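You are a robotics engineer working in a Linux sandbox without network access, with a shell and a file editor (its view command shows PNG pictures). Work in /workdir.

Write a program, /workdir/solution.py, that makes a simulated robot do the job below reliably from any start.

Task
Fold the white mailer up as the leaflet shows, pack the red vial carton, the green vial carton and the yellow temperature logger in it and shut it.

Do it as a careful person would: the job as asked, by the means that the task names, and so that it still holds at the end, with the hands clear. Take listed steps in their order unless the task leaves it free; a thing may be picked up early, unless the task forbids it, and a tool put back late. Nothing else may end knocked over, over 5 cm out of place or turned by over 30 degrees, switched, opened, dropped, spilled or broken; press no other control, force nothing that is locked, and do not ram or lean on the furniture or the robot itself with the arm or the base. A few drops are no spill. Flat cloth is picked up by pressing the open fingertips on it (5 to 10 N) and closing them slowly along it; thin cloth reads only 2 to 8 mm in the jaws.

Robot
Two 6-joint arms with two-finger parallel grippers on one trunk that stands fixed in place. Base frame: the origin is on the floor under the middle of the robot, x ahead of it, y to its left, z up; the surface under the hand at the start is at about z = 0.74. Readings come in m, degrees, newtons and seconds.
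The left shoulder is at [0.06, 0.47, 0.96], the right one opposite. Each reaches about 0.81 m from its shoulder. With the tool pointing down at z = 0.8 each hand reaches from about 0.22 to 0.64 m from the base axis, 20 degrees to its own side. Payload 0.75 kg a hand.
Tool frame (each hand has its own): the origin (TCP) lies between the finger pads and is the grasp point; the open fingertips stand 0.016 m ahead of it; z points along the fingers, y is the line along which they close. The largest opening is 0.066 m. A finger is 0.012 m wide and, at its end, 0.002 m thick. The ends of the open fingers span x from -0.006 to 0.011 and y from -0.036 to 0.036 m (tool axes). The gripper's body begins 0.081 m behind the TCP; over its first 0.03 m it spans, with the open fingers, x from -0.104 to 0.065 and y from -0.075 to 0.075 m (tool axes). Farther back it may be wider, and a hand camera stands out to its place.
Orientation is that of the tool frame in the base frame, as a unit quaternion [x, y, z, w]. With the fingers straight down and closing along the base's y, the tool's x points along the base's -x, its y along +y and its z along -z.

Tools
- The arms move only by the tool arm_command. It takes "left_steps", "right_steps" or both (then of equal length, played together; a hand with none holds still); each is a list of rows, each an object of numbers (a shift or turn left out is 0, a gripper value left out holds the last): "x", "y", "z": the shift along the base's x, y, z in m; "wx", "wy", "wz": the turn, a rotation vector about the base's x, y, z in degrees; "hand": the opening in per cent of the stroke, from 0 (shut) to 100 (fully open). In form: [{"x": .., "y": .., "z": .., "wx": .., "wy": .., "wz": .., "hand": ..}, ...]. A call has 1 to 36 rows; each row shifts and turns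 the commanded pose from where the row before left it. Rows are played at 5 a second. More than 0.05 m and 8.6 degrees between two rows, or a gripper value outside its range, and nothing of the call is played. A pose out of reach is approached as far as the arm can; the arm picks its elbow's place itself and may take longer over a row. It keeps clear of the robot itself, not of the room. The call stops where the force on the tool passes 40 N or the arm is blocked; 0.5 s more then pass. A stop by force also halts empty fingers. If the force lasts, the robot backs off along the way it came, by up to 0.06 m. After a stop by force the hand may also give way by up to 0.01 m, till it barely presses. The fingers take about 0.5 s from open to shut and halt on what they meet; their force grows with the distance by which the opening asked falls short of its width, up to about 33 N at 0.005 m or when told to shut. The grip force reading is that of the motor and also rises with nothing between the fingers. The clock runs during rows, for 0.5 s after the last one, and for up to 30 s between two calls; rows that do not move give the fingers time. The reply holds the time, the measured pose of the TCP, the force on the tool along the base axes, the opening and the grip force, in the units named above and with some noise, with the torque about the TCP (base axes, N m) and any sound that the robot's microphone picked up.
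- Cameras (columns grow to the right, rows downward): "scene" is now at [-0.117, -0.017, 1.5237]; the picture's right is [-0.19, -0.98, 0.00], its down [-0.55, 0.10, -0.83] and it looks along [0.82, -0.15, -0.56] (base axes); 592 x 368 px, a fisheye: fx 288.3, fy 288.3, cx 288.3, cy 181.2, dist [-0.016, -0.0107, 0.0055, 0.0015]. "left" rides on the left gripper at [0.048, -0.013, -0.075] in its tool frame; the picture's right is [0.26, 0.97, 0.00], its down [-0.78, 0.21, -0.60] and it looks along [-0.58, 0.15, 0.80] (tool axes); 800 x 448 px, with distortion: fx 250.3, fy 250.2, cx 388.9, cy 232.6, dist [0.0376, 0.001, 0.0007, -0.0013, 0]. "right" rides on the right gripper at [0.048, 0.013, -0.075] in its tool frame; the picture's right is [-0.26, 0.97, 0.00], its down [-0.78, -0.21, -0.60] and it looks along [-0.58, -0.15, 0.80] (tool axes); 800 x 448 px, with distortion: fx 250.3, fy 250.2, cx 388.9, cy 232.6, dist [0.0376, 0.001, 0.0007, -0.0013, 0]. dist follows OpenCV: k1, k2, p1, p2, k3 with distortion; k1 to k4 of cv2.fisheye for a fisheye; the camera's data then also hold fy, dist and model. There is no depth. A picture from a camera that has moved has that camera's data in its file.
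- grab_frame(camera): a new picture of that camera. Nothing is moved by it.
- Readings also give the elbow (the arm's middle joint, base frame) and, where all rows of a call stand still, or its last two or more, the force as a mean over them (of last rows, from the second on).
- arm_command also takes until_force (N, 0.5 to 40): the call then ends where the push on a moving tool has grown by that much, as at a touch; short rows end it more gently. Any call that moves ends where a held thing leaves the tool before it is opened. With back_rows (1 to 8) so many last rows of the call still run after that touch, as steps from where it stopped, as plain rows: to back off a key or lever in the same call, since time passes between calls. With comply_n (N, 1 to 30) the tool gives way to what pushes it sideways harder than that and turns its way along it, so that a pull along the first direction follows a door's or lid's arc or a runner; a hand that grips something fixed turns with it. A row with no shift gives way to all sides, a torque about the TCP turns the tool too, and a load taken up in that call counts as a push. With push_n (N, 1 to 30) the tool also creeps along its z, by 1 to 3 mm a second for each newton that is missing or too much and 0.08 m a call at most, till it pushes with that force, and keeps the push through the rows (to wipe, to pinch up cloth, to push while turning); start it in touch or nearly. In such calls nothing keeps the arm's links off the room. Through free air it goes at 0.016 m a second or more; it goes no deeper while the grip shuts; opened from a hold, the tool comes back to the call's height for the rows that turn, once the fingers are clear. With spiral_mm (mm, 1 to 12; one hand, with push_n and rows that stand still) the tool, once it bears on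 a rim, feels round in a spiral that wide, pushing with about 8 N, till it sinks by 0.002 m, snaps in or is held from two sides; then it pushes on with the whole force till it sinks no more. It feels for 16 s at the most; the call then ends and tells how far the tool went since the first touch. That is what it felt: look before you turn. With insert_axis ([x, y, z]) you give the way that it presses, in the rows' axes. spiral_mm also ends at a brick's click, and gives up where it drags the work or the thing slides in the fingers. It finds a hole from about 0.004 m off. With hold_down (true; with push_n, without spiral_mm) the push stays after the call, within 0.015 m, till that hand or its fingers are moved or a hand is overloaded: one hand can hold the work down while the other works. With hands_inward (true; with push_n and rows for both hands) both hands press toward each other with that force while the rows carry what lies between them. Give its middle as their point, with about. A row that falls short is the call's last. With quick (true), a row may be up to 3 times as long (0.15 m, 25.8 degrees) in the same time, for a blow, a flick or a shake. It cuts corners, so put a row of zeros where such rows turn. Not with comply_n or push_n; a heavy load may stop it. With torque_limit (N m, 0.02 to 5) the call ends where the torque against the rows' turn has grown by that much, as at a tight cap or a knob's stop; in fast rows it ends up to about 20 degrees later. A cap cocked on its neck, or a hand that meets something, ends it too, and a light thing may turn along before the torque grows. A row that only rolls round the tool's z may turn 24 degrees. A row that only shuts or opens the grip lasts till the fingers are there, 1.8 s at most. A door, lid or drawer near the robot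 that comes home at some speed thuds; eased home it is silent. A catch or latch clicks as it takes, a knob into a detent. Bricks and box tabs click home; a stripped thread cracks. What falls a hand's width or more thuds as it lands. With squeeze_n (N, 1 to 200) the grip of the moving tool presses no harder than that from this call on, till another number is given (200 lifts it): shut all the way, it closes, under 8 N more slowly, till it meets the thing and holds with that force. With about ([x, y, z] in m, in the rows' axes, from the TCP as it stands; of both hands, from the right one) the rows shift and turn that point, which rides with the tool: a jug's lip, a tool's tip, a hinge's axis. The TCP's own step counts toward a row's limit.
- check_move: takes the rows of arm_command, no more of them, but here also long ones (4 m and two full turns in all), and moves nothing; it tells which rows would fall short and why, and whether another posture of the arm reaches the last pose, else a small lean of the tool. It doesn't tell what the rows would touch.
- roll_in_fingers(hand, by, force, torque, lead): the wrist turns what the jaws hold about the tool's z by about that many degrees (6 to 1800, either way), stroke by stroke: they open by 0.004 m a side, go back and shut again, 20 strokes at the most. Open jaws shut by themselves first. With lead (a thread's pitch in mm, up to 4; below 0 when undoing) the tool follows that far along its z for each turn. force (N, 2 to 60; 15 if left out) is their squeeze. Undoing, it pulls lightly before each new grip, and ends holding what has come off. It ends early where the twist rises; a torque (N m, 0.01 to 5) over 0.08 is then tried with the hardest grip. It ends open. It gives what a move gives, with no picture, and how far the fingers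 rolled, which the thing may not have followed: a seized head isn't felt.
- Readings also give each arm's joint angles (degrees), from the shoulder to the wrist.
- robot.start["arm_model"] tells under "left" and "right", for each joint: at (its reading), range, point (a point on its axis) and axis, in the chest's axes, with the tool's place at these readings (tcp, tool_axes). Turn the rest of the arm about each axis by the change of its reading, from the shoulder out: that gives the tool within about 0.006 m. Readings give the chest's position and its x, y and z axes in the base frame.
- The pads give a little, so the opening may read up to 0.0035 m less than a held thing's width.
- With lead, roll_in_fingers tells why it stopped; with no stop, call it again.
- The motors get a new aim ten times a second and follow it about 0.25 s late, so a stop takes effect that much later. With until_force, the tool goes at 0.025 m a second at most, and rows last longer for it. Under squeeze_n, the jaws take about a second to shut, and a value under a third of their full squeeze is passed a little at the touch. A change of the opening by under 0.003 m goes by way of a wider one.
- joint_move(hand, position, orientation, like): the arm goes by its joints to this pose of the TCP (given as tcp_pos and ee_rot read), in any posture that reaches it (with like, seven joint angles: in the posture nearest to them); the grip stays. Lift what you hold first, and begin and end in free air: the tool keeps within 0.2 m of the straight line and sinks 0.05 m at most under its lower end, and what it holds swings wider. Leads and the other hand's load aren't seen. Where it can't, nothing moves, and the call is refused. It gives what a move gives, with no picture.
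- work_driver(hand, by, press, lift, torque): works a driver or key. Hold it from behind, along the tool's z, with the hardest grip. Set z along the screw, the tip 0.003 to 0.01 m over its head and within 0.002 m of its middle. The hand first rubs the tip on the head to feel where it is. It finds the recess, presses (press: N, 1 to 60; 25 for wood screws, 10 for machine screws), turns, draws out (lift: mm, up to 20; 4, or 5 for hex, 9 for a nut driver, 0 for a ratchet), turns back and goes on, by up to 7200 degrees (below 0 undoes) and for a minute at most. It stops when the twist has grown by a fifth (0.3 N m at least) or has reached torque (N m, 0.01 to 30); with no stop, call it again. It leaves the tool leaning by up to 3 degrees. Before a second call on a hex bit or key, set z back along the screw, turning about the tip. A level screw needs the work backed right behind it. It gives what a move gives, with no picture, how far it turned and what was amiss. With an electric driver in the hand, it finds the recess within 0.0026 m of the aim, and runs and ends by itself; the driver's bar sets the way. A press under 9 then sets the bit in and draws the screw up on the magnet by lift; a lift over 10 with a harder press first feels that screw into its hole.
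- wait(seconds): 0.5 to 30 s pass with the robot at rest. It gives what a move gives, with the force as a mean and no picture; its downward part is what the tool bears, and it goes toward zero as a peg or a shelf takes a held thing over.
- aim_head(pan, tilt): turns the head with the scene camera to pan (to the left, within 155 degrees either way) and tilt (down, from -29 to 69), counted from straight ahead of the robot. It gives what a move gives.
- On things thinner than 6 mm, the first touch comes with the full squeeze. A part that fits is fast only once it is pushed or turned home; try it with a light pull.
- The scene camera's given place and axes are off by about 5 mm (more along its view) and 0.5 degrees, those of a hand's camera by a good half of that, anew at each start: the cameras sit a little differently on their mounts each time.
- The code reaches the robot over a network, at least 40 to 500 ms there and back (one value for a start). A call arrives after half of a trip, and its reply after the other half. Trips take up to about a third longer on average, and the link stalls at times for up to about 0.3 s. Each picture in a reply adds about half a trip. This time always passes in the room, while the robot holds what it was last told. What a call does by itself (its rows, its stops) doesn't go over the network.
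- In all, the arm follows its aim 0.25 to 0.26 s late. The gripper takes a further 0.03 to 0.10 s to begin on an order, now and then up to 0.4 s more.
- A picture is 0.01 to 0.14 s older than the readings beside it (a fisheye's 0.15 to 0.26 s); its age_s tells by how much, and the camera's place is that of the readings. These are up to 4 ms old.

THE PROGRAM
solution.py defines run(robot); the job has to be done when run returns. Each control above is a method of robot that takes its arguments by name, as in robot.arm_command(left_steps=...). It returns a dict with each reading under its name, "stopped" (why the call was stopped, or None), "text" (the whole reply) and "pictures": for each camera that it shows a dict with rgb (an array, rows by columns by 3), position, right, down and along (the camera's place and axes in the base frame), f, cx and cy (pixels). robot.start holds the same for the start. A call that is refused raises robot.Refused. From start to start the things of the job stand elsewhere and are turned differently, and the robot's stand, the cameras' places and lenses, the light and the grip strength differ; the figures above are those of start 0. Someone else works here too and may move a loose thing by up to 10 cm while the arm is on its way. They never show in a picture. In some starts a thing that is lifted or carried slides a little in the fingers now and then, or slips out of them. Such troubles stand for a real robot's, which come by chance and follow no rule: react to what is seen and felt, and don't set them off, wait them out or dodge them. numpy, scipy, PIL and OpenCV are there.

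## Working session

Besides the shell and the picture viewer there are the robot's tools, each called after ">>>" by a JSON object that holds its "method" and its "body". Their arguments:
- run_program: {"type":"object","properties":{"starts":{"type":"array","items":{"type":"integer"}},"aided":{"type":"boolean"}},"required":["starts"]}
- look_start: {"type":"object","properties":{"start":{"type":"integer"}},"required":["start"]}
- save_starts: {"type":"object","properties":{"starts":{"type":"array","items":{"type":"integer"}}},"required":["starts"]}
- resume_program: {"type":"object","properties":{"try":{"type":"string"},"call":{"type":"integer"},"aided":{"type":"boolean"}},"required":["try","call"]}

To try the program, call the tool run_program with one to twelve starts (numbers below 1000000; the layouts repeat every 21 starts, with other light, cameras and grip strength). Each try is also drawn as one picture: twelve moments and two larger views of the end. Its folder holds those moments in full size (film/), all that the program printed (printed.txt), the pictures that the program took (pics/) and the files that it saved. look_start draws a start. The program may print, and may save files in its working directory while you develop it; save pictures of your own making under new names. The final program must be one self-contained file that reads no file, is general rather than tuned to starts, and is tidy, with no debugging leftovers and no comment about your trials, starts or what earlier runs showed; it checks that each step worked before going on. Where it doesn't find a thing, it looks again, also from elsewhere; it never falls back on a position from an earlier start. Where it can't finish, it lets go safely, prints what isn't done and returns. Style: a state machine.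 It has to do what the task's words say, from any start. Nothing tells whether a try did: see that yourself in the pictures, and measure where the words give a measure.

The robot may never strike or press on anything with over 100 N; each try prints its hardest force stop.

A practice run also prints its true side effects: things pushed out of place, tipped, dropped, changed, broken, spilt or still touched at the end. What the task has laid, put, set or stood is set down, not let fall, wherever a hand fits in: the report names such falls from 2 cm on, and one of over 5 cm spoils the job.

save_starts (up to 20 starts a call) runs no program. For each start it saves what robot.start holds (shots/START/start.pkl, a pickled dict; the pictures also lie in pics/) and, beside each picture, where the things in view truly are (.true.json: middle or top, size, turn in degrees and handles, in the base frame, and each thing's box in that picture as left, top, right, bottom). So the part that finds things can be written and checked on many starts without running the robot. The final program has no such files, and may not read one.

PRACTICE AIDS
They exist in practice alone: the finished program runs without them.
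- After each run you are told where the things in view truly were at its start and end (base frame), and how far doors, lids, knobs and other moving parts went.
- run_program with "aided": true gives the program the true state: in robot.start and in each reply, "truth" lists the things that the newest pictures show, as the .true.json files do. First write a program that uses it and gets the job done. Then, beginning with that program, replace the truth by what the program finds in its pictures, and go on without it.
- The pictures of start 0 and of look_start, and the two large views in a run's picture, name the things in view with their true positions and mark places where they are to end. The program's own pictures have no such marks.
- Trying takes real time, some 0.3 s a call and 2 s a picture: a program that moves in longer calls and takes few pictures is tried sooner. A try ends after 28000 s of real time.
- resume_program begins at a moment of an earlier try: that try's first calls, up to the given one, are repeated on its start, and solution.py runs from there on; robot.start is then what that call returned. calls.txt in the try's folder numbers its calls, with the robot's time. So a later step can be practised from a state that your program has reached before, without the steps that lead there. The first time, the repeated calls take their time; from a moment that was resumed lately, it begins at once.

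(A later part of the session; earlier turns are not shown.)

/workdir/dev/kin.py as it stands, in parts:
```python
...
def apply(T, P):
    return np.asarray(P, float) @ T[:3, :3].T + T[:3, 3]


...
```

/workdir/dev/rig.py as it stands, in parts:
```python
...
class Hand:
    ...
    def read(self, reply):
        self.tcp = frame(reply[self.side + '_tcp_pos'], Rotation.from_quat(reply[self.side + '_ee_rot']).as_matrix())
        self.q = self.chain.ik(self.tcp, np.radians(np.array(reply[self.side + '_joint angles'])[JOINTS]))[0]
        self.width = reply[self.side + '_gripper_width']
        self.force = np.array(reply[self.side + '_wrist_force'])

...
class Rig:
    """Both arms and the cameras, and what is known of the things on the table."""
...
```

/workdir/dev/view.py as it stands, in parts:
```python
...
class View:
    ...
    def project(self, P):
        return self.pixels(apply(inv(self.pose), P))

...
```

```bash
cd /workdir && cat dev/steps.py dev/debug.py tools/build.py
```

```text
# ---------------------------------------------------------------- the steps of the job

def locate(rig, *hands, loose=()):
    """Finds the mailer's pose and angles anew, from the head and from these hands."""
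    track(rig, [rig.look(hand) for hand in (None, *hands)], loose)


def inspect(rig, *loose):
    """Looks the mailer over with all cameras but that of a hand which holds it."""
    free = [hand for hand in rig.hands.values() if hand is not rig.holder]
    for hand in free:
        rig.watch(hand)
    locate(rig, *free, loose=loose)


def expect(rig, name, low, high):
    if not low <= rig.angles[name] <= high:
        raise Trouble(f'the {name} panel stands at {rig.angles[name]:.0f} degrees')


def release(rig, goal=None):
    if rig.holder:
        leave_inside(rig, rig.holder, goal)
        rig.holder = None


def take_hold(rig, hand, v, width, square=False):
    """Has this hand, and no other, stand inside the mailer."""
    if rig.holder:
        release(rig)
        inspect(rig)
    stand_inside(rig, hand, v, width, square)
    rig.holder = hand
    inspect(rig)


def survey(rig):
    """Finds the blank and the leaflet, and calibrates the arms and the cameras on the blank."""
    for hand in rig.hands.values():
        rig.jump(hand, hand.joints_for(aim((0.33, hand.sign * 0.36, 1.02), -UP, (0, 1, 0)), hand.q)[0])
    rig.take(rig.robot.aim_head(pan=0, tilt=48))
    scene = rig.look()
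    box = find_blank(scene)
    if box is None:
        raise Trouble('the mailer is not in sight')
    seen = []
    for hand in rig.hands.values():
        s, c = hand.sign, np.maximum(box[:3, 3], (0.3, -1, 0))
        for p, lean, roll in (((20, 100, 150), (-0.35, 0.35), 0), ((0, 100, 100), (0, 0.35), 70), ((0, 60, 80), (0, 0.8), 0)):
            place = aim(c + mm(*p) * (1, s, 1), (lean[0], -s * lean[1], -1), (0, 1, 0)) @ turn(UP, s * roll)
            rig.move({hand: place}, speed=0.2, spin=38)
            view = rig.look(hand)
            if hand.mount is hand.mount_read:
                hand.mount_read = inv(hand.tcp) @ view.reported
                hand.mount = fit_mount(view, hand.mount_read, hand.width)[0]
                view.pose = hand.camera(view.q)
            fit = sight_blank(view, box)
            if fit:
                seen.append((view, *fit))
                box = calibrate(list(rig.hands.values()), seen, box)[0]
        rig.move({hand: aim(c + (0, s * 0.22, 0.14), (0, -s * 0.5, -1), (0, 1, 0))}, speed=0.2)
    rig.box = on_table(*box[:2, 3], yaw_of(box))
    camera = fit_camera(scene, inv(rig.box) @ scene.reported, BLANK_EDGES, scene.pale, (6, 4, 3, 2, 2),
                        (0.007, np.radians(0.7)), 10)[0]
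    rig.head = rig.box @ camera @ inv(scene.reported)
    scene.pose = rig.head @ scene.reported
    find_board(rig, scene)
    find_items(rig, scene)


def bring(rig, goal):
    """Slides the mailer, while both side flaps are flat, to where the next step suits the arms."""
    for _ in range(3):
        if gap(rig.box, goal)[0] < 0.012 and gap(rig.box, goal)[1] < 4:
            return
        if rig.angles['back'] < 30:
            x, y = max(rig.box[0, 3], 0.27), rig.box[1, 3]
            spots = {hand: apply(inv(rig.box), (x, y + 0.085 * hand.sign, TABLE)) for hand in rig.hands.values()}
        else:
            spots = {hand: mm(-25, hand.sign * 146, 0) for hand in rig.hands.values()}
        slide(rig, goal, spots)
        inspect(rig)


def lay_out(rig):
    bring(rig, on_table(min(0.33, rig.board - 0.288), -0.04, -10))


def clear_table(rig):
    """Sets aside what lies where the hands will work."""
    for item in sorted(rig.items, key=lambda item: -item.pose[0, 3]):
        x, y = item.pose[:2, 3]
        if 0.28 < x < 0.49 and abs(y + 0.04) < 0.38:
            hand = rig.left if y > 0 else rig.right
            spots = [(0.54, 0.29), (0.54, 0.36), (0.5, 0.36)] if y > 0 else [(0.53, -0.42)]
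            room = lambda p: min(0.065, *(np.hypot(*(other.pose[:2, 3] - p)) for other in rig.items if other is not item))
            place = on_table(*max(spots, key=room), 0)
            carry(rig, hand, item, [shift(0, 0, 0.04) @ place, place])
    inspect(rig)


def raise_wall(rig, wall):
    hand, helper = rig.left, rig.right
    ear = f'{hand.side} {wall} ear'
    hold_wall(rig, wall, helper)
    locate(rig, hand)
    for _ in range(3):
        rub_ear(rig, wall, hand)
        rig.angles[ear] = 20
        locate(rig, hand, loose=[ear])
        if rig.angles[ear] > 14:
            break
    expect(rig, ear, 14, 60)
    pinch_ear(rig, wall, hand)
    let_go(rig, helper, mm(0, helper.sign * 60, 40))
    lay_wall_over(rig, wall, hand, helper)
    locate(rig, helper, loose=[wall])
    expect(rig, wall, 130, 170)
    press_wall(rig, wall, helper, hand)
    inspect(rig, wall)
    expect(rig, wall, 82, 104)


def lid_back(rig):
    bring(rig, on_table(0.357, -0.04, -6))
    hand, helper = rig.left, rig.right
    hold(rig, helper, (-40, hand.sign * 30), (0.15, hand.sign * 0.1, -1), (1, 0, 0), 0, 14)
    locate(rig, hand)
    bend_lid_back(rig, hand)
    let_go(rig, helper, mm(-10, 0, 90))
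    inspect(rig, 'lid')
    expect(rig, 'lid', -60, -30)


def fold_ears(rig, hand):
    if hand is rig.left:
        bring(rig, on_table(0.388, -0.04, -3))
    take_hold(rig, rig.other(hand), 25 if hand is rig.left else 38, 0.051)
    for wall in ('front', 'back'):
        ear = f'{hand.side} {wall} ear'
        for _ in range(2):
            fold_ear(rig, wall, hand)
            inspect(rig, ear)
            if rig.angles[ear] > 80:
                break
        expect(rig, ear, 80, 110)


def lock_side(rig, hand):
    first = rig.angles[rig.other(hand).side + ' outer'] < 80
    take_hold(rig, rig.other(hand), 38 if first else 25, 0.04, first)
    flap = [f'{hand.side} {name}' for name in ('outer', 'top', 'inner')]
    height = lambda: apply(folded(flap[2], rig.angles), mm(0, hand.sign * 224, 0))[2]
    for _ in range(5):
        if height() > 0.011:
            break
        rub_side(rig, hand)
        locate(rig, hand, loose=flap)
    else:
        raise Trouble(f'the {hand.side} side flap does not come off the table')
    lift_side(rig, hand)
    locate(rig, hand, loose=flap)
    roll_side(rig, hand)
    inspect(rig, *flap)
    expect(rig, flap[0], 85, 95)


def crease_lid(rig, hand):
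    if rig.holder:
        release(rig, on_table(0.365, 0.015, 0) if hand is rig.left else None)
        inspect(rig)
    rig.holder = rig.other(hand)
    hold(rig, rig.holder, (-10, rig.holder.sign * 5), (0, hand.sign * 0.25, -1), (1, 0, 0), 0.022, 12)
    inspect(rig)
    if rig.angles['tuck'] < 40:
        fold_tuck(rig, hand)
        inspect(rig, 'tuck', 'lid')
        expect(rig, 'tuck', 40, 75)
    wing = hand.side + ' wing'
    for _ in range(2):
        fold_wing(rig, hand)
        inspect(rig, wing, 'lid')
        if rig.angles[wing] > 84:
            break
    expect(rig, wing, 84, 110)


def pack(rig, item, v):
    if rig.holder:
        release(rig)
        inspect(rig)
    hand = rig.left if item.pose[1, 3] > rig.box[1, 3] else rig.right
    way = [(-15, hand.sign * 210, 85), (-15, v, 85), (0, v, 85), (0, v, 4)]
    carry(rig, hand, item, [rig.box @ frame(mm(*p)) for p in way], (0,))
    item.packed = True
    inspect(rig)


def shut(rig):
    hand, helper = rig.right, rig.left
    hold_ridge(rig, helper)
    locate(rig, hand)
    catch_tuck(rig, hand)
    leave_ridge(rig, helper)
    locate(rig, helper, loose=('lid', 'tuck'))
    back_up(rig, helper)
    seat_lid(rig, hand)
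    let_go(rig, helper, mm(15, helper.sign * 30, 60))
    inspect(rig, 'lid', 'tuck')
    expect(rig, 'lid', 84, 100)


def states(rig):
    left, right, (logger, green, red) = rig.left, rig.right, rig.items
    return [('survey', survey), ('lay out', lay_out), ('clear table', clear_table), ('back wall', raise_wall, 'back'),
            ('lid back', lid_back), ('front wall', raise_wall, 'front'), ('left ears', fold_ears, left),
            ('right ears', fold_ears, right), ('right side', lock_side, right), ('left side', lock_side, left),
            ('right wing', crease_lid, right), ('left wing', crease_lid, left), ('logger', pack, logger, 0),
            ('green', pack, green, -40), ('red', pack, red, 40), ('shut', shut)]


def work(rig, index=0):
    for name, step, *arguments in states(rig)[index:]:
        enter(rig, name)
        try:
            step(rig, *arguments)
        except Trouble as trouble:
            print(f'not done: {name}: {trouble}')
            return


def enter(rig, name):
    pass


def run(robot):
    work(Rig(robot))


# ================================================================ dev only
import pickle, base64, io, sys as _sys, time as _time, traceback as _tb
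np.set_printoptions(suppress=True, precision=1, linewidth=200)
RESUME = None
CHEAT = True
STOP_AT = None
NAMES = {'front wall': 'front', 'back wall': 'back', 'lid': 'lid', 'tuck flap': 'tuck'}
CENTRES = {'floor': (0, 0), 'front': (-0.0855, 0), 'back': (0.0855, 0), 'lid': (0.170, 0)}
for s_, n_ in ((1, 'left'), (-1, 'right')):
    NAMES.update({n_ + ' ' + a: n_ + ' ' + b for a, b in (('front ear', 'front ear'), ('back ear', 'back ear'), ('outer wall', 'outer'), ('wall top', 'top'), ('inner wall', 'inner'), ('lid wing', 'wing'))})
    CENTRES.update({n_ + ' outer': (0, s_ * 0.1247), n_ + ' top': (0, s_ * 0.1597), n_ + ' inner': (0, s_ * 0.1935)})
TRUTH, SHOWN, LOG, TRACE, ROWS = {}, {}, [], [], []
short = lambda n: n.replace('left ', 'L').replace('right ', 'R').replace('front ear', 'fe').replace('back ear', 'be')
I = lambda v: ','.join(f'{x:.0f}' for x in v)


def true_state(since):
    T = {n: t for n, t in TRUTH.items() if t['n'] > since}
    ang = {NAMES[n]: t['now'] for n, t in T.items() if 'now' in t and n in NAMES}
    A, Bp = [], []
    known = lambda m: m == 'floor' or (m in ang and known(PANELS[m][0]))
    for n, t in T.items():
        m = 'floor' if n == 'white mailer' else NAMES.get(n)
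        if m in CENTRES and 'centre' in t and known(m):
            A.append(apply(folded(m, ang), np.r_[CENTRES[m], 0.0015])[:2]); Bp.append(t['centre'][:2])
    M = T.get('white mailer')
    if M:
        for du in (-0.05, 0.05): A.append((du, 0)); Bp.append(apply(on_table(*M['centre'][:2], M['yaw'] + 90), (du, 0, 0))[:2])
    if len(A) < 2: return None, ang
    A, Bp = np.array(A), np.array(Bp)
    a, b = A - A.mean(0), Bp - Bp.mean(0)
    yaw = np.degrees(np.arctan2((a[:, 0] * b[:, 1] - a[:, 1] * b[:, 0]).sum(), (a * b).sum()))
    return on_table(*(Bp.mean(0) - turn(UP, yaw)[:2, :2] @ A.mean(0)), yaw), ang


def where():
    f, names = _sys._getframe(2), []
    while f:
        if f.f_code.co_name not in ('g', 'play', 'move', 'stroke', 'follow', 'command', 'jump', 'go', 'work', 'run', '<module>', '_run_code', '_run_module_as_main', '<listcomp>'): names.append(f.f_code.co_name)
        f = f.f_back
    return '/'.join(names[:2][::-1])


class Counted:
    def __init__(s, robot): s._r = robot; s.n = 0; s.start = robot.start; s.Refused = robot.Refused; s.rig = None
    def __getattr__(s, k):
        f = getattr(s._r, k)
        def g(**kw):
            s.n += 1
            r = f(**kw)
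            s.where = where()
            for t in r.get('truth') or []: TRUTH[t['name'].replace('white mailer ', '')] = dict(t, n=s.n)
            odd = [l for l in r['text'].split('\n') if not l.startswith(('time:', 'left_', 'right_', 'chest ', 'head pan', 'taken', 'left joints allow', 'right joints allow', 'truth', 'stops so far'))]
            if odd: note(f'<{s.n}> {s.where} ' + ' / '.join(odd)[:300], 'click' not in odd[0])
            return r
        return g


def note(text, loud=False):
    TRACE.append(text)
    if loud: print(text)


_take, _look, _row_to, _track, _find_items, _find_board, _sight_item = Rig.take, Rig.look, Hand.row_to, track, find_items, find_board, sight_item
def take(rig, reply):
    _take(rig, reply)
    n, s = rig.robot.n, ''
    for h in rig.hands.values():
        if rig.box is not None and np.abs(SHOWN.get(h.side, 0) - h.q).max() > 0.003:
            SHOWN[h.side] = h.q
            s += f" {h.side[0].upper()} {I((inv(rig.box) @ h.tip)[:3, 3] * 1e3)} off {I((inv(rig.box) @ h.tip - inv(rig.box) @ h.aimed)[:3, 3] * 1e3)} F {I(h.force)} w{h.width * 1e3:.1f}"
    for name, t in TRUTH.items():
        if t['n'] == n:
            if 'now' in t and name in NAMES and abs(SHOWN.get(name, 0) - t['now']) >= 1.5:
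                SHOWN[name] = t['now']; s += f" {short(NAMES[name])}={t['now']:.0f}"
            elif 'now' not in t and name not in ('inside', 'leaflet') and 'centre' in t:
                v = np.r_[np.array(t['centre']) * 1e3 - (0, 0, 740), t.get('yaw', 0), t.get('tilt', 0) or 0]
                d = np.abs(SHOWN.get(name, v + 5) - v)
                if d.max() > 1.9:
                    SHOWN[name] = v; s += f" [{name.split()[0]} {I(v)}]"
    note(f'{n} {rig.robot.where}{s}')
    return reply
def look(rig, hand=None):
    view = _look(rig, hand)
    view.n, view.balls = rig.robot.n, {s: (h.q, h.width, h.error) for s, h in rig.hands.items()}
    return view
def row_to(hand, goal, lead):
    ROWS.append((hand.side, STATE[0], goal, hand.opening))
    return _row_to(hand, goal, lead)
Rig.take, Rig.look, Hand.row_to = take, look, row_to
STATE = ['']


def pack_view(v):
    d = {k: x for k, x in v.__dict__.items() if k not in ('rgb', 'pale', 'bright', 'hand')}
    return dict(d, png=cv2.imencode('.png', v.rgb)[1], side=v.hand.side if v.hand else None)


def entry(rig, kind, views, **more):
    LOG.append(dict(more, kind=kind, state=STATE[0], where=where(), views=[pack_view(v) for v in views], box=rig.box, angles=dict(rig.angles), board=rig.board,
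                    items=[(i.pose, i.packed) for i in rig.items], truth={k: dict(t) for k, t in TRUTH.items()}, true=true_state(views[0].n - 1)))
    return LOG[-1]


def true_item(item):
    t = TRUTH[item.name]
    return on_table(*t['centre'][:2], t['yaw'])


def track(rig, views, loose=()):
    e = entry(rig, 'track', views, loose=loose)
    (B, ang), before = e['true'], rig.box
    if CHEAT:
        rig.box = B if B is not None else rig.box
        rig.angles.update(ang)
        out = None
    else:
        t0 = _time.process_time()
        try: out = _track(rig, views, loose)
        finally: e['got'] = rig.box, dict(rig.angles)
    d = inv(before) @ rig.box
    s = f"  #{len(LOG) - 1} {e['where']} box {I(rig.box[:2, 3] * 1e3)},{yaw_of(rig.box):.0f} moved {I(d[:2, 3] * 1e3)},{yaw_of(d):.0f} " + ' '.join(f'{short(n)}={rig.angles[n]:.0f}' for n in loose)
    if not CHEAT and B is not None:
        d = inv(B) @ rig.box
        s += f" ERR {I(d[:2, 3] * 1e3)},{yaw_of(d):.1f} " + ' '.join(f'{short(n)}:{rig.angles[n] - a:+.0f}' for n, a in ang.items() if abs(rig.angles[n] - a) > 4)
    note(s)
    return out


def find_items(rig, view):
    entry(rig, 'items', [view])
    if not CHEAT: return _find_items(rig, view)
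    for item in rig.items: item.pose = true_item(item) if item.name in TRUTH else on_table(0.2, 0.3, 90)


def find_board(rig, view):
    if not CHEAT: return _find_board(rig, view)
    rig.board = TRUTH['leaflet']['centre'][0] - 0.05 if 'leaflet' in TRUTH else 0.6


def sight_item(rig, item, hand):
    if not CHEAT: return _sight_item(rig, item, hand)
    entry(rig, 'item', [rig.look(hand), rig.look()], item=item.name)
    item.pose = true_item(item)


class _P(pickle.Pickler):
    def persistent_id(s, o):
        if isinstance(o, type) and o.__module__ == Rig.__module__: return o.__name__
        if isinstance(o, Counted): return 'ROBOT'
    def reducer_override(s, o):
        if isinstance(o, View): return (int, ())
        if type(o).__module__ == Rig.__module__ and not isinstance(o, (type, Counted)): return (object.__new__, (type(o),), o.__dict__)
        return NotImplemented


class Stop(BaseException): pass


def enter(rig, name):
    STATE[0] = name
    rig.reply = {k: v for k, v in rig.reply.items() if k != 'pictures'}
    with open(f'ck_{rig.robot.n}.pkl', 'wb') as f: _P(f).dump((rig.robot.n, rig, name, TRUTH))
    note(f"== {name} @{rig.robot.n} t{rig.reply['time']:.0f}")
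    print(f'{name}@{rig.robot.n}', end=' | ')
    if name == STOP_AT: raise Stop


def run(robot):
    c, rig = Counted(robot), None
    try:
        if RESUME is None:
            rig, index = Rig(c), 0
            for t in robot.start.get('truth') or []: TRUTH[t['name'].replace('white mailer ', '')] = dict(t, n=0)
        else:
            class U(pickle.Unpickler):
                def persistent_load(s, n): return c if n == 'ROBOT' else globals()[n]
            c.n, rig, name, truth = U(io.BytesIO(base64.b64decode(RESUME))).load()
            TRUTH.update(truth)
            index = [s[0] for s in states(rig)].index(name)
        work(rig, index)
    except Stop: pass
    except Exception: print(_tb.format_exc()[-900:])
    finally:
        print('\nEND', ' '.join(f"{short(NAMES[n])}={t['now']:.0f}" for n, t in TRUTH.items() if n in NAMES and 'now' in t), f'cpu {_time.process_time():.0f}')
        open('trace.txt', 'w').write('\n'.join(TRACE) + '\n')
        pickle.dump(dict(log=LOG, rows=ROWS, errors={s: h.error for s, h in rig.hands.items()}, arm=robot.start.get('arm_model')), open('log.pkl', 'wb'))
import sys,base64,os
os.chdir('/workdir')
# build.py [final] [cheat] [stop=NAME] [runs/X/ck_N.pkl]
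a=sys.argv[1:]
src=''.join(open(f'dev/{f}.py').read() for f in open('dev/parts.txt').read().split()+([] if 'final' in a else ['debug']))
if 'cheat' not in a: src=src.replace('CHEAT = True','CHEAT = False')
for x in a:
    if x.endswith('.pkl'): src=src.replace('RESUME = None','RESUME = %r'%base64.b64encode(open(x,'rb').read()).decode())
    if x.startswith('stop='): src=src.replace('STOP_AT = None','STOP_AT = %r'%x[5:])
    if x.endswith('.py'): src+=open(x).read()
open('solution.py','w').write(src); compile(src,'s','exec')
```

```bash
cd /workdir && cat tools/common.py && cat > tools/ds.py <<'E'
exec(open('/workdir/tools/common.py').read())
import pickle
def load(run):
    return pickle.load(open(f'/workdir/runs/{run}/log.pkl','rb'))
E
cat > /tmp/a.py <<'E'
exec(open('/workdir/tools/ds.py').read())
for run in ('082_start1',):
    D=load(run)
    for i,e in enumerate(D['log']):
        B,ang=e['true']
        print(i,e['kind'],e['state'],e['where'],[v['side'] and v['side'][0] for v in e['views']],e.get('loose',''))
    print({k:(v if k!='png' else 0) for k,v in D['log'][5]['views'][1].items()}.keys())
    for k,t in D['log'][40]['truth'].items(): print(k,t)
E
python3 /tmp/a.py | cut -c1-260
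```

```text
import sys,pickle,json,os
for f in open('/workdir/dev/parts.txt').read().split(): exec(compile(open(f'/workdir/dev/{f}.py').read(),f,'exec'))
np.set_printoptions(suppress=True,precision=2,linewidth=200)
0 items survey survey/find_items [None] 
1 track lay out locate/track [None, 'l', 'r'] ()
2 item clear table carry/sight_item ['l', None] 
3 item clear table carry/sight_item ['l', None] 
4 item clear table carry/sight_item ['r', None] 
5 track clear table locate/track [None, 'l', 'r'] ()
6 track back wall locate/track [None, 'l'] ()
7 track back wall locate/track [None, 'l'] ['left back ear']
8 track back wall locate/track [None, 'r'] ['back']
9 track back wall locate/track [None, 'l', 'r'] ('back',)
10 track lid back locate/track [None, 'l', 'r'] ()
11 track lid back locate/track [None, 'l'] ()
12 track lid back locate/track [None, 'l', 'r'] ('lid',)
13 track front wall locate/track [None, 'l'] ()
14 track front wall locate/track [None, 'l'] ['left front ear']
15 track front wall locate/track [None, 'r'] ['front']
16 track front wall locate/track [None, 'l', 'r'] ('front',)
17 track left ears locate/track [None, 'l', 'r'] ()
18 track left ears locate/track [None, 'l'] ()
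19 track left ears locate/track [None, 'l'] ('left front ear',)
20 track left ears locate/track [None, 'l'] ('left back ear',)
21 track right ears locate/track [None, 'l', 'r'] ()
22 track right ears locate/track [None, 'r'] ()
23 track right ears locate/track [None, 'r'] ('right front ear',)
24 track right ears locate/track [None, 'r'] ('right back ear',)
25 track right side locate/track [None, 'l', 'r'] ()
26 track right side locate/track [None, 'r'] ()
27 track right side locate/track [None, 'r'] ['right outer', 'right top', 'right inner']
28 track right side locate/track [None, 'r'] ['right outer', 'right top', 'right inner']
29 track right side locate/track [None, 'r'] ('right outer', 'right top', 'right inner')
30 track left side locate/track [None, 'l', 'r'] ()
31 track left side locate/track [None, 'l'] ()
32 track left side locate/track [None, 'l'] ['left outer', 'left top', 'left inner']
33 track left side locate/track [None, 'l'] ['left outer', 'left top', 'left inner']
34 track left side locate/track [None, 'l'] ('left outer', 'left top', 'left inner')
35 track right wing locate/track [None, 'l', 'r'] ()
36 track right wing locate/track [None, 'r'] ()
37 track right wing locate/track [None, 'r'] ('tuck', 'lid')
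38 track right wing locate/track [None, 'r'] ('right wing', 'lid')
39 track left wing locate/track [None, 'l', 'r'] ()
40 track left wing locate/track [None, 'l'] ()
41 track left wing locate/track [None, 'l'] ('left wing', 'lid')
42 track logger locate/track [None, 'l', 'r'] ()
43 item logger carry/sight_item ['r', None] 
44 track logger locate/track [None, 'l', 'r'] ()
45 item green carry/sight_item ['l', None] 
46 track green locate/track [None, 'l', 'r'] ()
47 item red carry/sight_item ['l', None] 
48 track red locate/track [None, 'l', 'r'] ()
49 track shut locate/track [None, 'r'] ()
50 track shut locate/track [None, 'l'] ('lid', 'tuck')
51 track shut locate/track [None, 'l', 'r'] ('lid', 'tuck')
dict_keys(['height', 'width', 'reported', 'pose', 'focal', 'centre', 'dist', 'fisheye', 'q', 'opening', 'n', 'balls', 'png', 'side'])
white mailer {'name': 'white mailer', 'centre': [0.371, 0.011, 0.741], 'size': [0.186, 0.108, 0.003], 'yaw': -91.0, 'tilt': 0, 'foot_top_z': [0.74, 0.743], 'n': 499}
red vial carton {'name': 'red vial carton', 'centre': [0.544, 0.361, 0.756], 'size': [0.064, 0.032, 0.032], 'yaw': 1.0, 'tilt': 0, 'foot_top_z': [0.74, 0.772], 'n': 499}
inside {'name': 'white mailer inside', 'top': [0.375, 0.011, 0.743], 'size': [0.142, 0.081], 'yaw': -91.0, 'n': 499}
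green vial carton {'name': 'green vial carton', 'centre': [0.515, 0.235, 0.756], 'size': [0.064, 0.032, 0.032], 'yaw': -79.0, 'tilt': 0, 'foot_top_z': [0.74, 0.772], 'n': 499}
yellow temperature logger {'name': 'yellow temperature logger', 'centre': [0.531, -0.418, 0.749], 'size': [0.06, 0.036, 0.018], 'yaw': 0.0, 'tilt': 0, 'foot_top_z': [0.74, 0.758], 'n': 497}
left wall top {'name': 'white mailer left wall top', 'centre': [0.372, 0.101, 0.805], 'moves': 'turns', 'axis': [1.0, -0.02, 0.0], 'pivot': [0.372, 0.105, 0.804], 'now': 80.1, 'shut_open': [90.0, 0.0], 'n': 499}
left inner wall {'name': 'white mailer left inner wall', 'centre': [0.372, 0.098, 0.775], 'handles': [[0.372, 0.097, 0.751]], 'moves': 'turns', 'axis': [1.0, -0.02, 0.0], 'pivot': [0.372, 0.098, 0.806], 'now': 99.1, 'shut_open': [90.0, 0.0], 'n': 499}
left outer wall {'name': 'white mailer left outer wall', 'centre': [0.372, 0.105, 0.773], 'moves': 'turns', 'axis': [1.0, -0.02, 0.0], 'pivot': [0.372, 0.104, 0.741], 'now': 89.6, 'shut_open': [90.0, 0.0], 'n': 499}
right back ear {'name': 'white mailer right back ear', 'centre': [0.399, -0.079, 0.771], 'handles': [[0.381, -0.079, 0.767]], 'moves': 'turns', 'axis': [0.01, 0.0, -1.0], 'pivot': [0.423, -0.08, 0.774], 'now': 89.5, 'shut_open': [90.0, 0.0], 'n': 499}
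left front ear {'name': 'white mailer left front ear', 'centre': [0.34, 0.102, 0.773], 'handles': [[0.358, 0.102, 0.77]], 'moves': 'turns', 'axis': [0.06, 0.0, -1.0], 'pivot': [0.316, 0.102, 0.774], 'now': 89.5, 'shut_open': [90.0, 0.0], 'n': 499}
left back ear {'name': 'white mailer left back ear', 'centre': [0.402, 0.101, 0.771], 'handles': [[0.384, 0.101, 0.767]], 'moves': 'turns', 'axis': [-0.01, 0.0, 1.0], 'pivot': [0.426, 0.1, 0.774], 'now': 89.5, 'shut_open': [90.0, 0.0], 'n': 499}
right lid wing {'name': 'white mailer right lid wing', 'centre': [0.441, -0.073, 0.859], 'handles': [[0.432, -0.073, 0.882]], 'moves': 'turns', 'axis': [-0.68, 0.01, -0.73], 'pivot': [0.457, -0.074, 0.842], 'now': 89.7, 'shut_open': [90.0, 0.0], 'n': 494}
right outer wall {'name': 'white mailer right outer wall', 'centre': [0.369, -0.082, 0.773], 'moves': 'turns', 'axis': [-1.0, 0.02, 0.0], 'pivot': [0.369, -0.082, 0.741], 'now': 89.6, 'shut_open': [90.0, 0.0], 'n': 499}
right wall top {'name': 'white mailer right wall top', 'centre': [0.369, -0.079, 0.805], 'moves': 'turns', 'axis': [-1.0, 0.02, 0.0], 'pivot': [0.369, -0.083, 0.804], 'now': 81.2, 'shut_open': [90.0, 0.0], 'n': 499}
right inner wall {'name': 'white mailer right inner wall', 'centre': [0.369, -0.075, 0.775], 'handles': [[0.369, -0.075, 0.751]], 'moves': 'turns', 'axis': [-1.0, 0.02, 0.0], 'pivot': [0.369, -0.076, 0.806], 'now': 98.1, 'shut_open': [90.0, 0.0], 'n': 499}
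back wall {'name': 'white mailer back wall', 'centre': [0.424, 0.01, 0.773], 'moves': 'turns', 'axis': [-0.02, -1.0, 0.0], 'pivot': [0.425, 0.01, 0.741], 'now': 90.6, 'shut_open': [90.0, 0.0], 'n': 499}
lid {'name': 'white mailer lid', 'centre': [0.46, 0.01, 0.843], 'moves': 'turns', 'axis': [-0.02, -1.0, 0.0], 'pivot': [0.424, 0.01, 0.804], 'now': -43.7, 'shut_open': [90.0, 0.0], 'n': 499}
right front ear {'name': 'white mailer right front ear', 'centre': [0.337, -0.078, 0.773], 'handles': [[0.356, -0.079, 0.77]], 'moves': 'turns', 'axis': [-0.06, 0.0, 1.0], 'pivot': [0.313, -0.078, 0.774], 'now': 89.5, 'shut_open': [90.0, 0.0], 'n': 498}
tuck flap {'name': 'white mailer tuck flap', 'centre': [0.491, 0.008, 0.909], 'handles': [[0.488, 0.008, 0.928]], 'moves': 'turns', 'axis': [-0.01, -1.0, 0.0], 'pivot': [0.495, 0.008, 0.881], 'now': 52.0, 'shut_open': [90.0, 0.0], 'n': 493}
front wall {'name': 'white mailer front wall', 'centre': [0.315, 0.012, 0.773], 'moves': 'turns', 'axis': [0.02, 1.0, 0.0], 'pivot': [0.317, 0.012, 0.741], 'now': 86.4, 'shut_open': [90.0, 0.0], 'n': 499}
spare grid tray {'name': 'spare grid tray', 'centre': [0.548, 0.68, 0.914], 'size': [0.22, 0.232, 0.028], 'yaw': -90.0, 'tilt': 0, 'foot_top_z': [0.9, 0.928], 'n': 67}
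left lid wing {'name': 'white mailer left lid wing', 'centre': [0.46, 0.114, 0.844], 'handles': [[0.466, 0.136, 0.853]], 'moves': 'turns', 'axis': [0.68, -0.01, 0.73], 'pivot': [0.459, 0.09, 0.842], 'now': 4.5, 'shut_open': [90.0, 0.0], 'n': 492}
```

```bash
cd /workdir && cat > tools/ds.py <<'E'
exec(open('/workdir/tools/common.py').read())
import pickle
def load(run):
    return pickle.load(open(f'/workdir/runs/{run}/log.pkl','rb'))
def mkrig(start):
    class R: pass
    r=R(); r.start=pickle.load(open(f'/workdir/shots/{start%21}/start.pkl','rb'))
    return Rig(r)
def unpack(rig,d):
    v=object.__new__(View); v.__dict__.update(d)
    v.rgb=cv2.imdecode(d['png'],1)
    v.pale = gaussian_filter(v.rgb.min(2).astype(np.float32), 0.7)
    v.bright = gaussian_filter(v.rgb.max(2).astype(np.float32), 0.7)
    v.hand=rig.hands[d['side']] if d['side'] else None
    for s,(q,w,e) in d['balls'].items():
        h=rig.hands[s]; h.q,h.width,h.error=q,w,e
    return v
def setup(rig,e):
    rig.box,rig.angles,rig.board=e['box'],dict(e['angles']),e['board']
    for it,(p,k) in zip(rig.items,e['items']): it.pose,it.packed=p,k
    return [unpack(rig,d) for d in e['views']]
def sheet(ims,cols,path='/workdir/v/a.png'):
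    h=max(i.shape[0] for i in ims); w=max(i.shape[1] for i in ims)
    rows=-(-len(ims)//cols); out=np.zeros((rows*h,cols*w,3),np.uint8)
    for k,i in enumerate(ims): out[k//cols*h:k//cols*h+i.shape[0],k%cols*w:k%cols*w+i.shape[1]]=i
    cv2.imwrite(path,out[...,::-1])
E
cat > /tmp/a.py <<'E'
exec(open('/workdir/tools/ds.py').read())
D=load('082_start1'); rig=mkrig(1)
ims=[]
for i in (12,23,39,50):
    vs=setup(rig,D['log'][i])
    ims+= [cv2.resize(vs[0].rgb[70:294,90:490],(800,448),interpolation=cv2.INTER_CUBIC),vs[-1].rgb]
sheet(ims,2)
E
python3 /tmp/a.py
```

```text
(no output)
```

View /workdir/v/a.png

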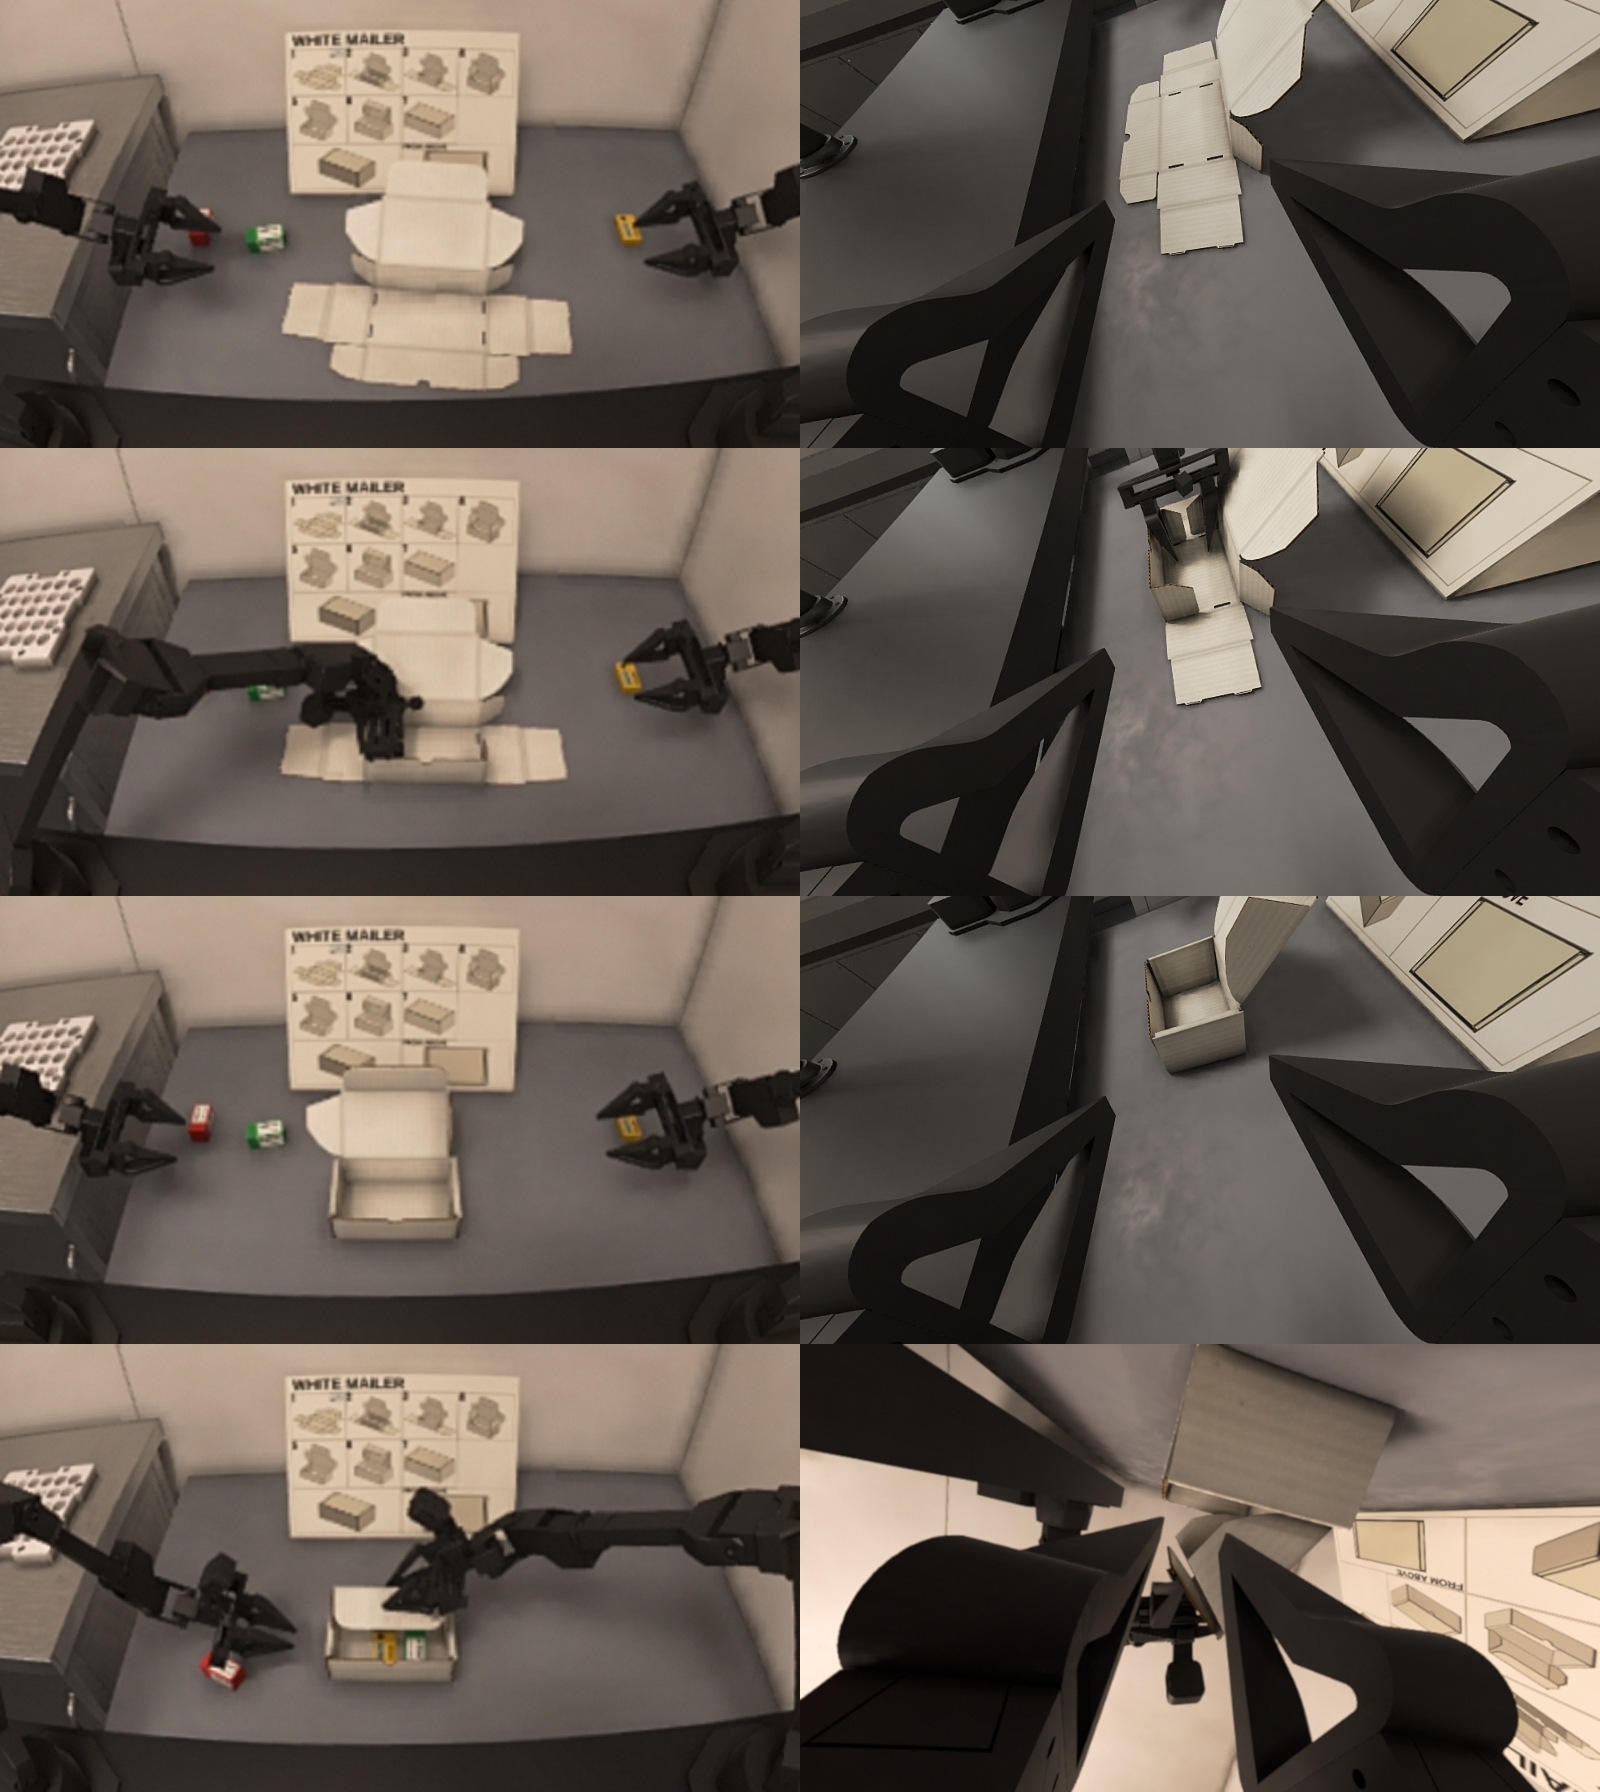

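```bash
cd /workdir && cat > /tmp/a.py <<'E'
exec(open('/workdir/tools/ds.py').read())
ims=[]
for run,s,i in (('082_start1',1,39),('082_start1',1,25),('082_start0',0,17)):
    D=load(run); rig=mkrig(s)
    vs=setup(rig,D['log'][i])
    for v in vs:
        c=v.project(apply(rig.box,(0.03,0,0.06))).astype(int); h=(60 if v.fisheye else 110)
        y0=max(0,c[1]-h); sl=np.s_[y0:y0+2*h,c[0]-h:c[0]+h]
        rgb=gaussian_filter(v.rgb.astype(np.float32),(0.7,0.7,0))
        w=np.log((rgb[...,0]+rgb[...,1]+16)/(2*rgb[...,2]+16))
        w=w-np.median(w[sl])
        W=np.repeat(np.clip(100+600*w,0,255).astype(np.uint8)[...,None],3,2)
        ims+=[cv2.resize(a[sl],(300,300),interpolation=cv2.INTER_CUBIC) for a in (v.rgb,W)]
sheet(ims,6)
E
python3 /tmp/a.py
```

```text
(no output)
```

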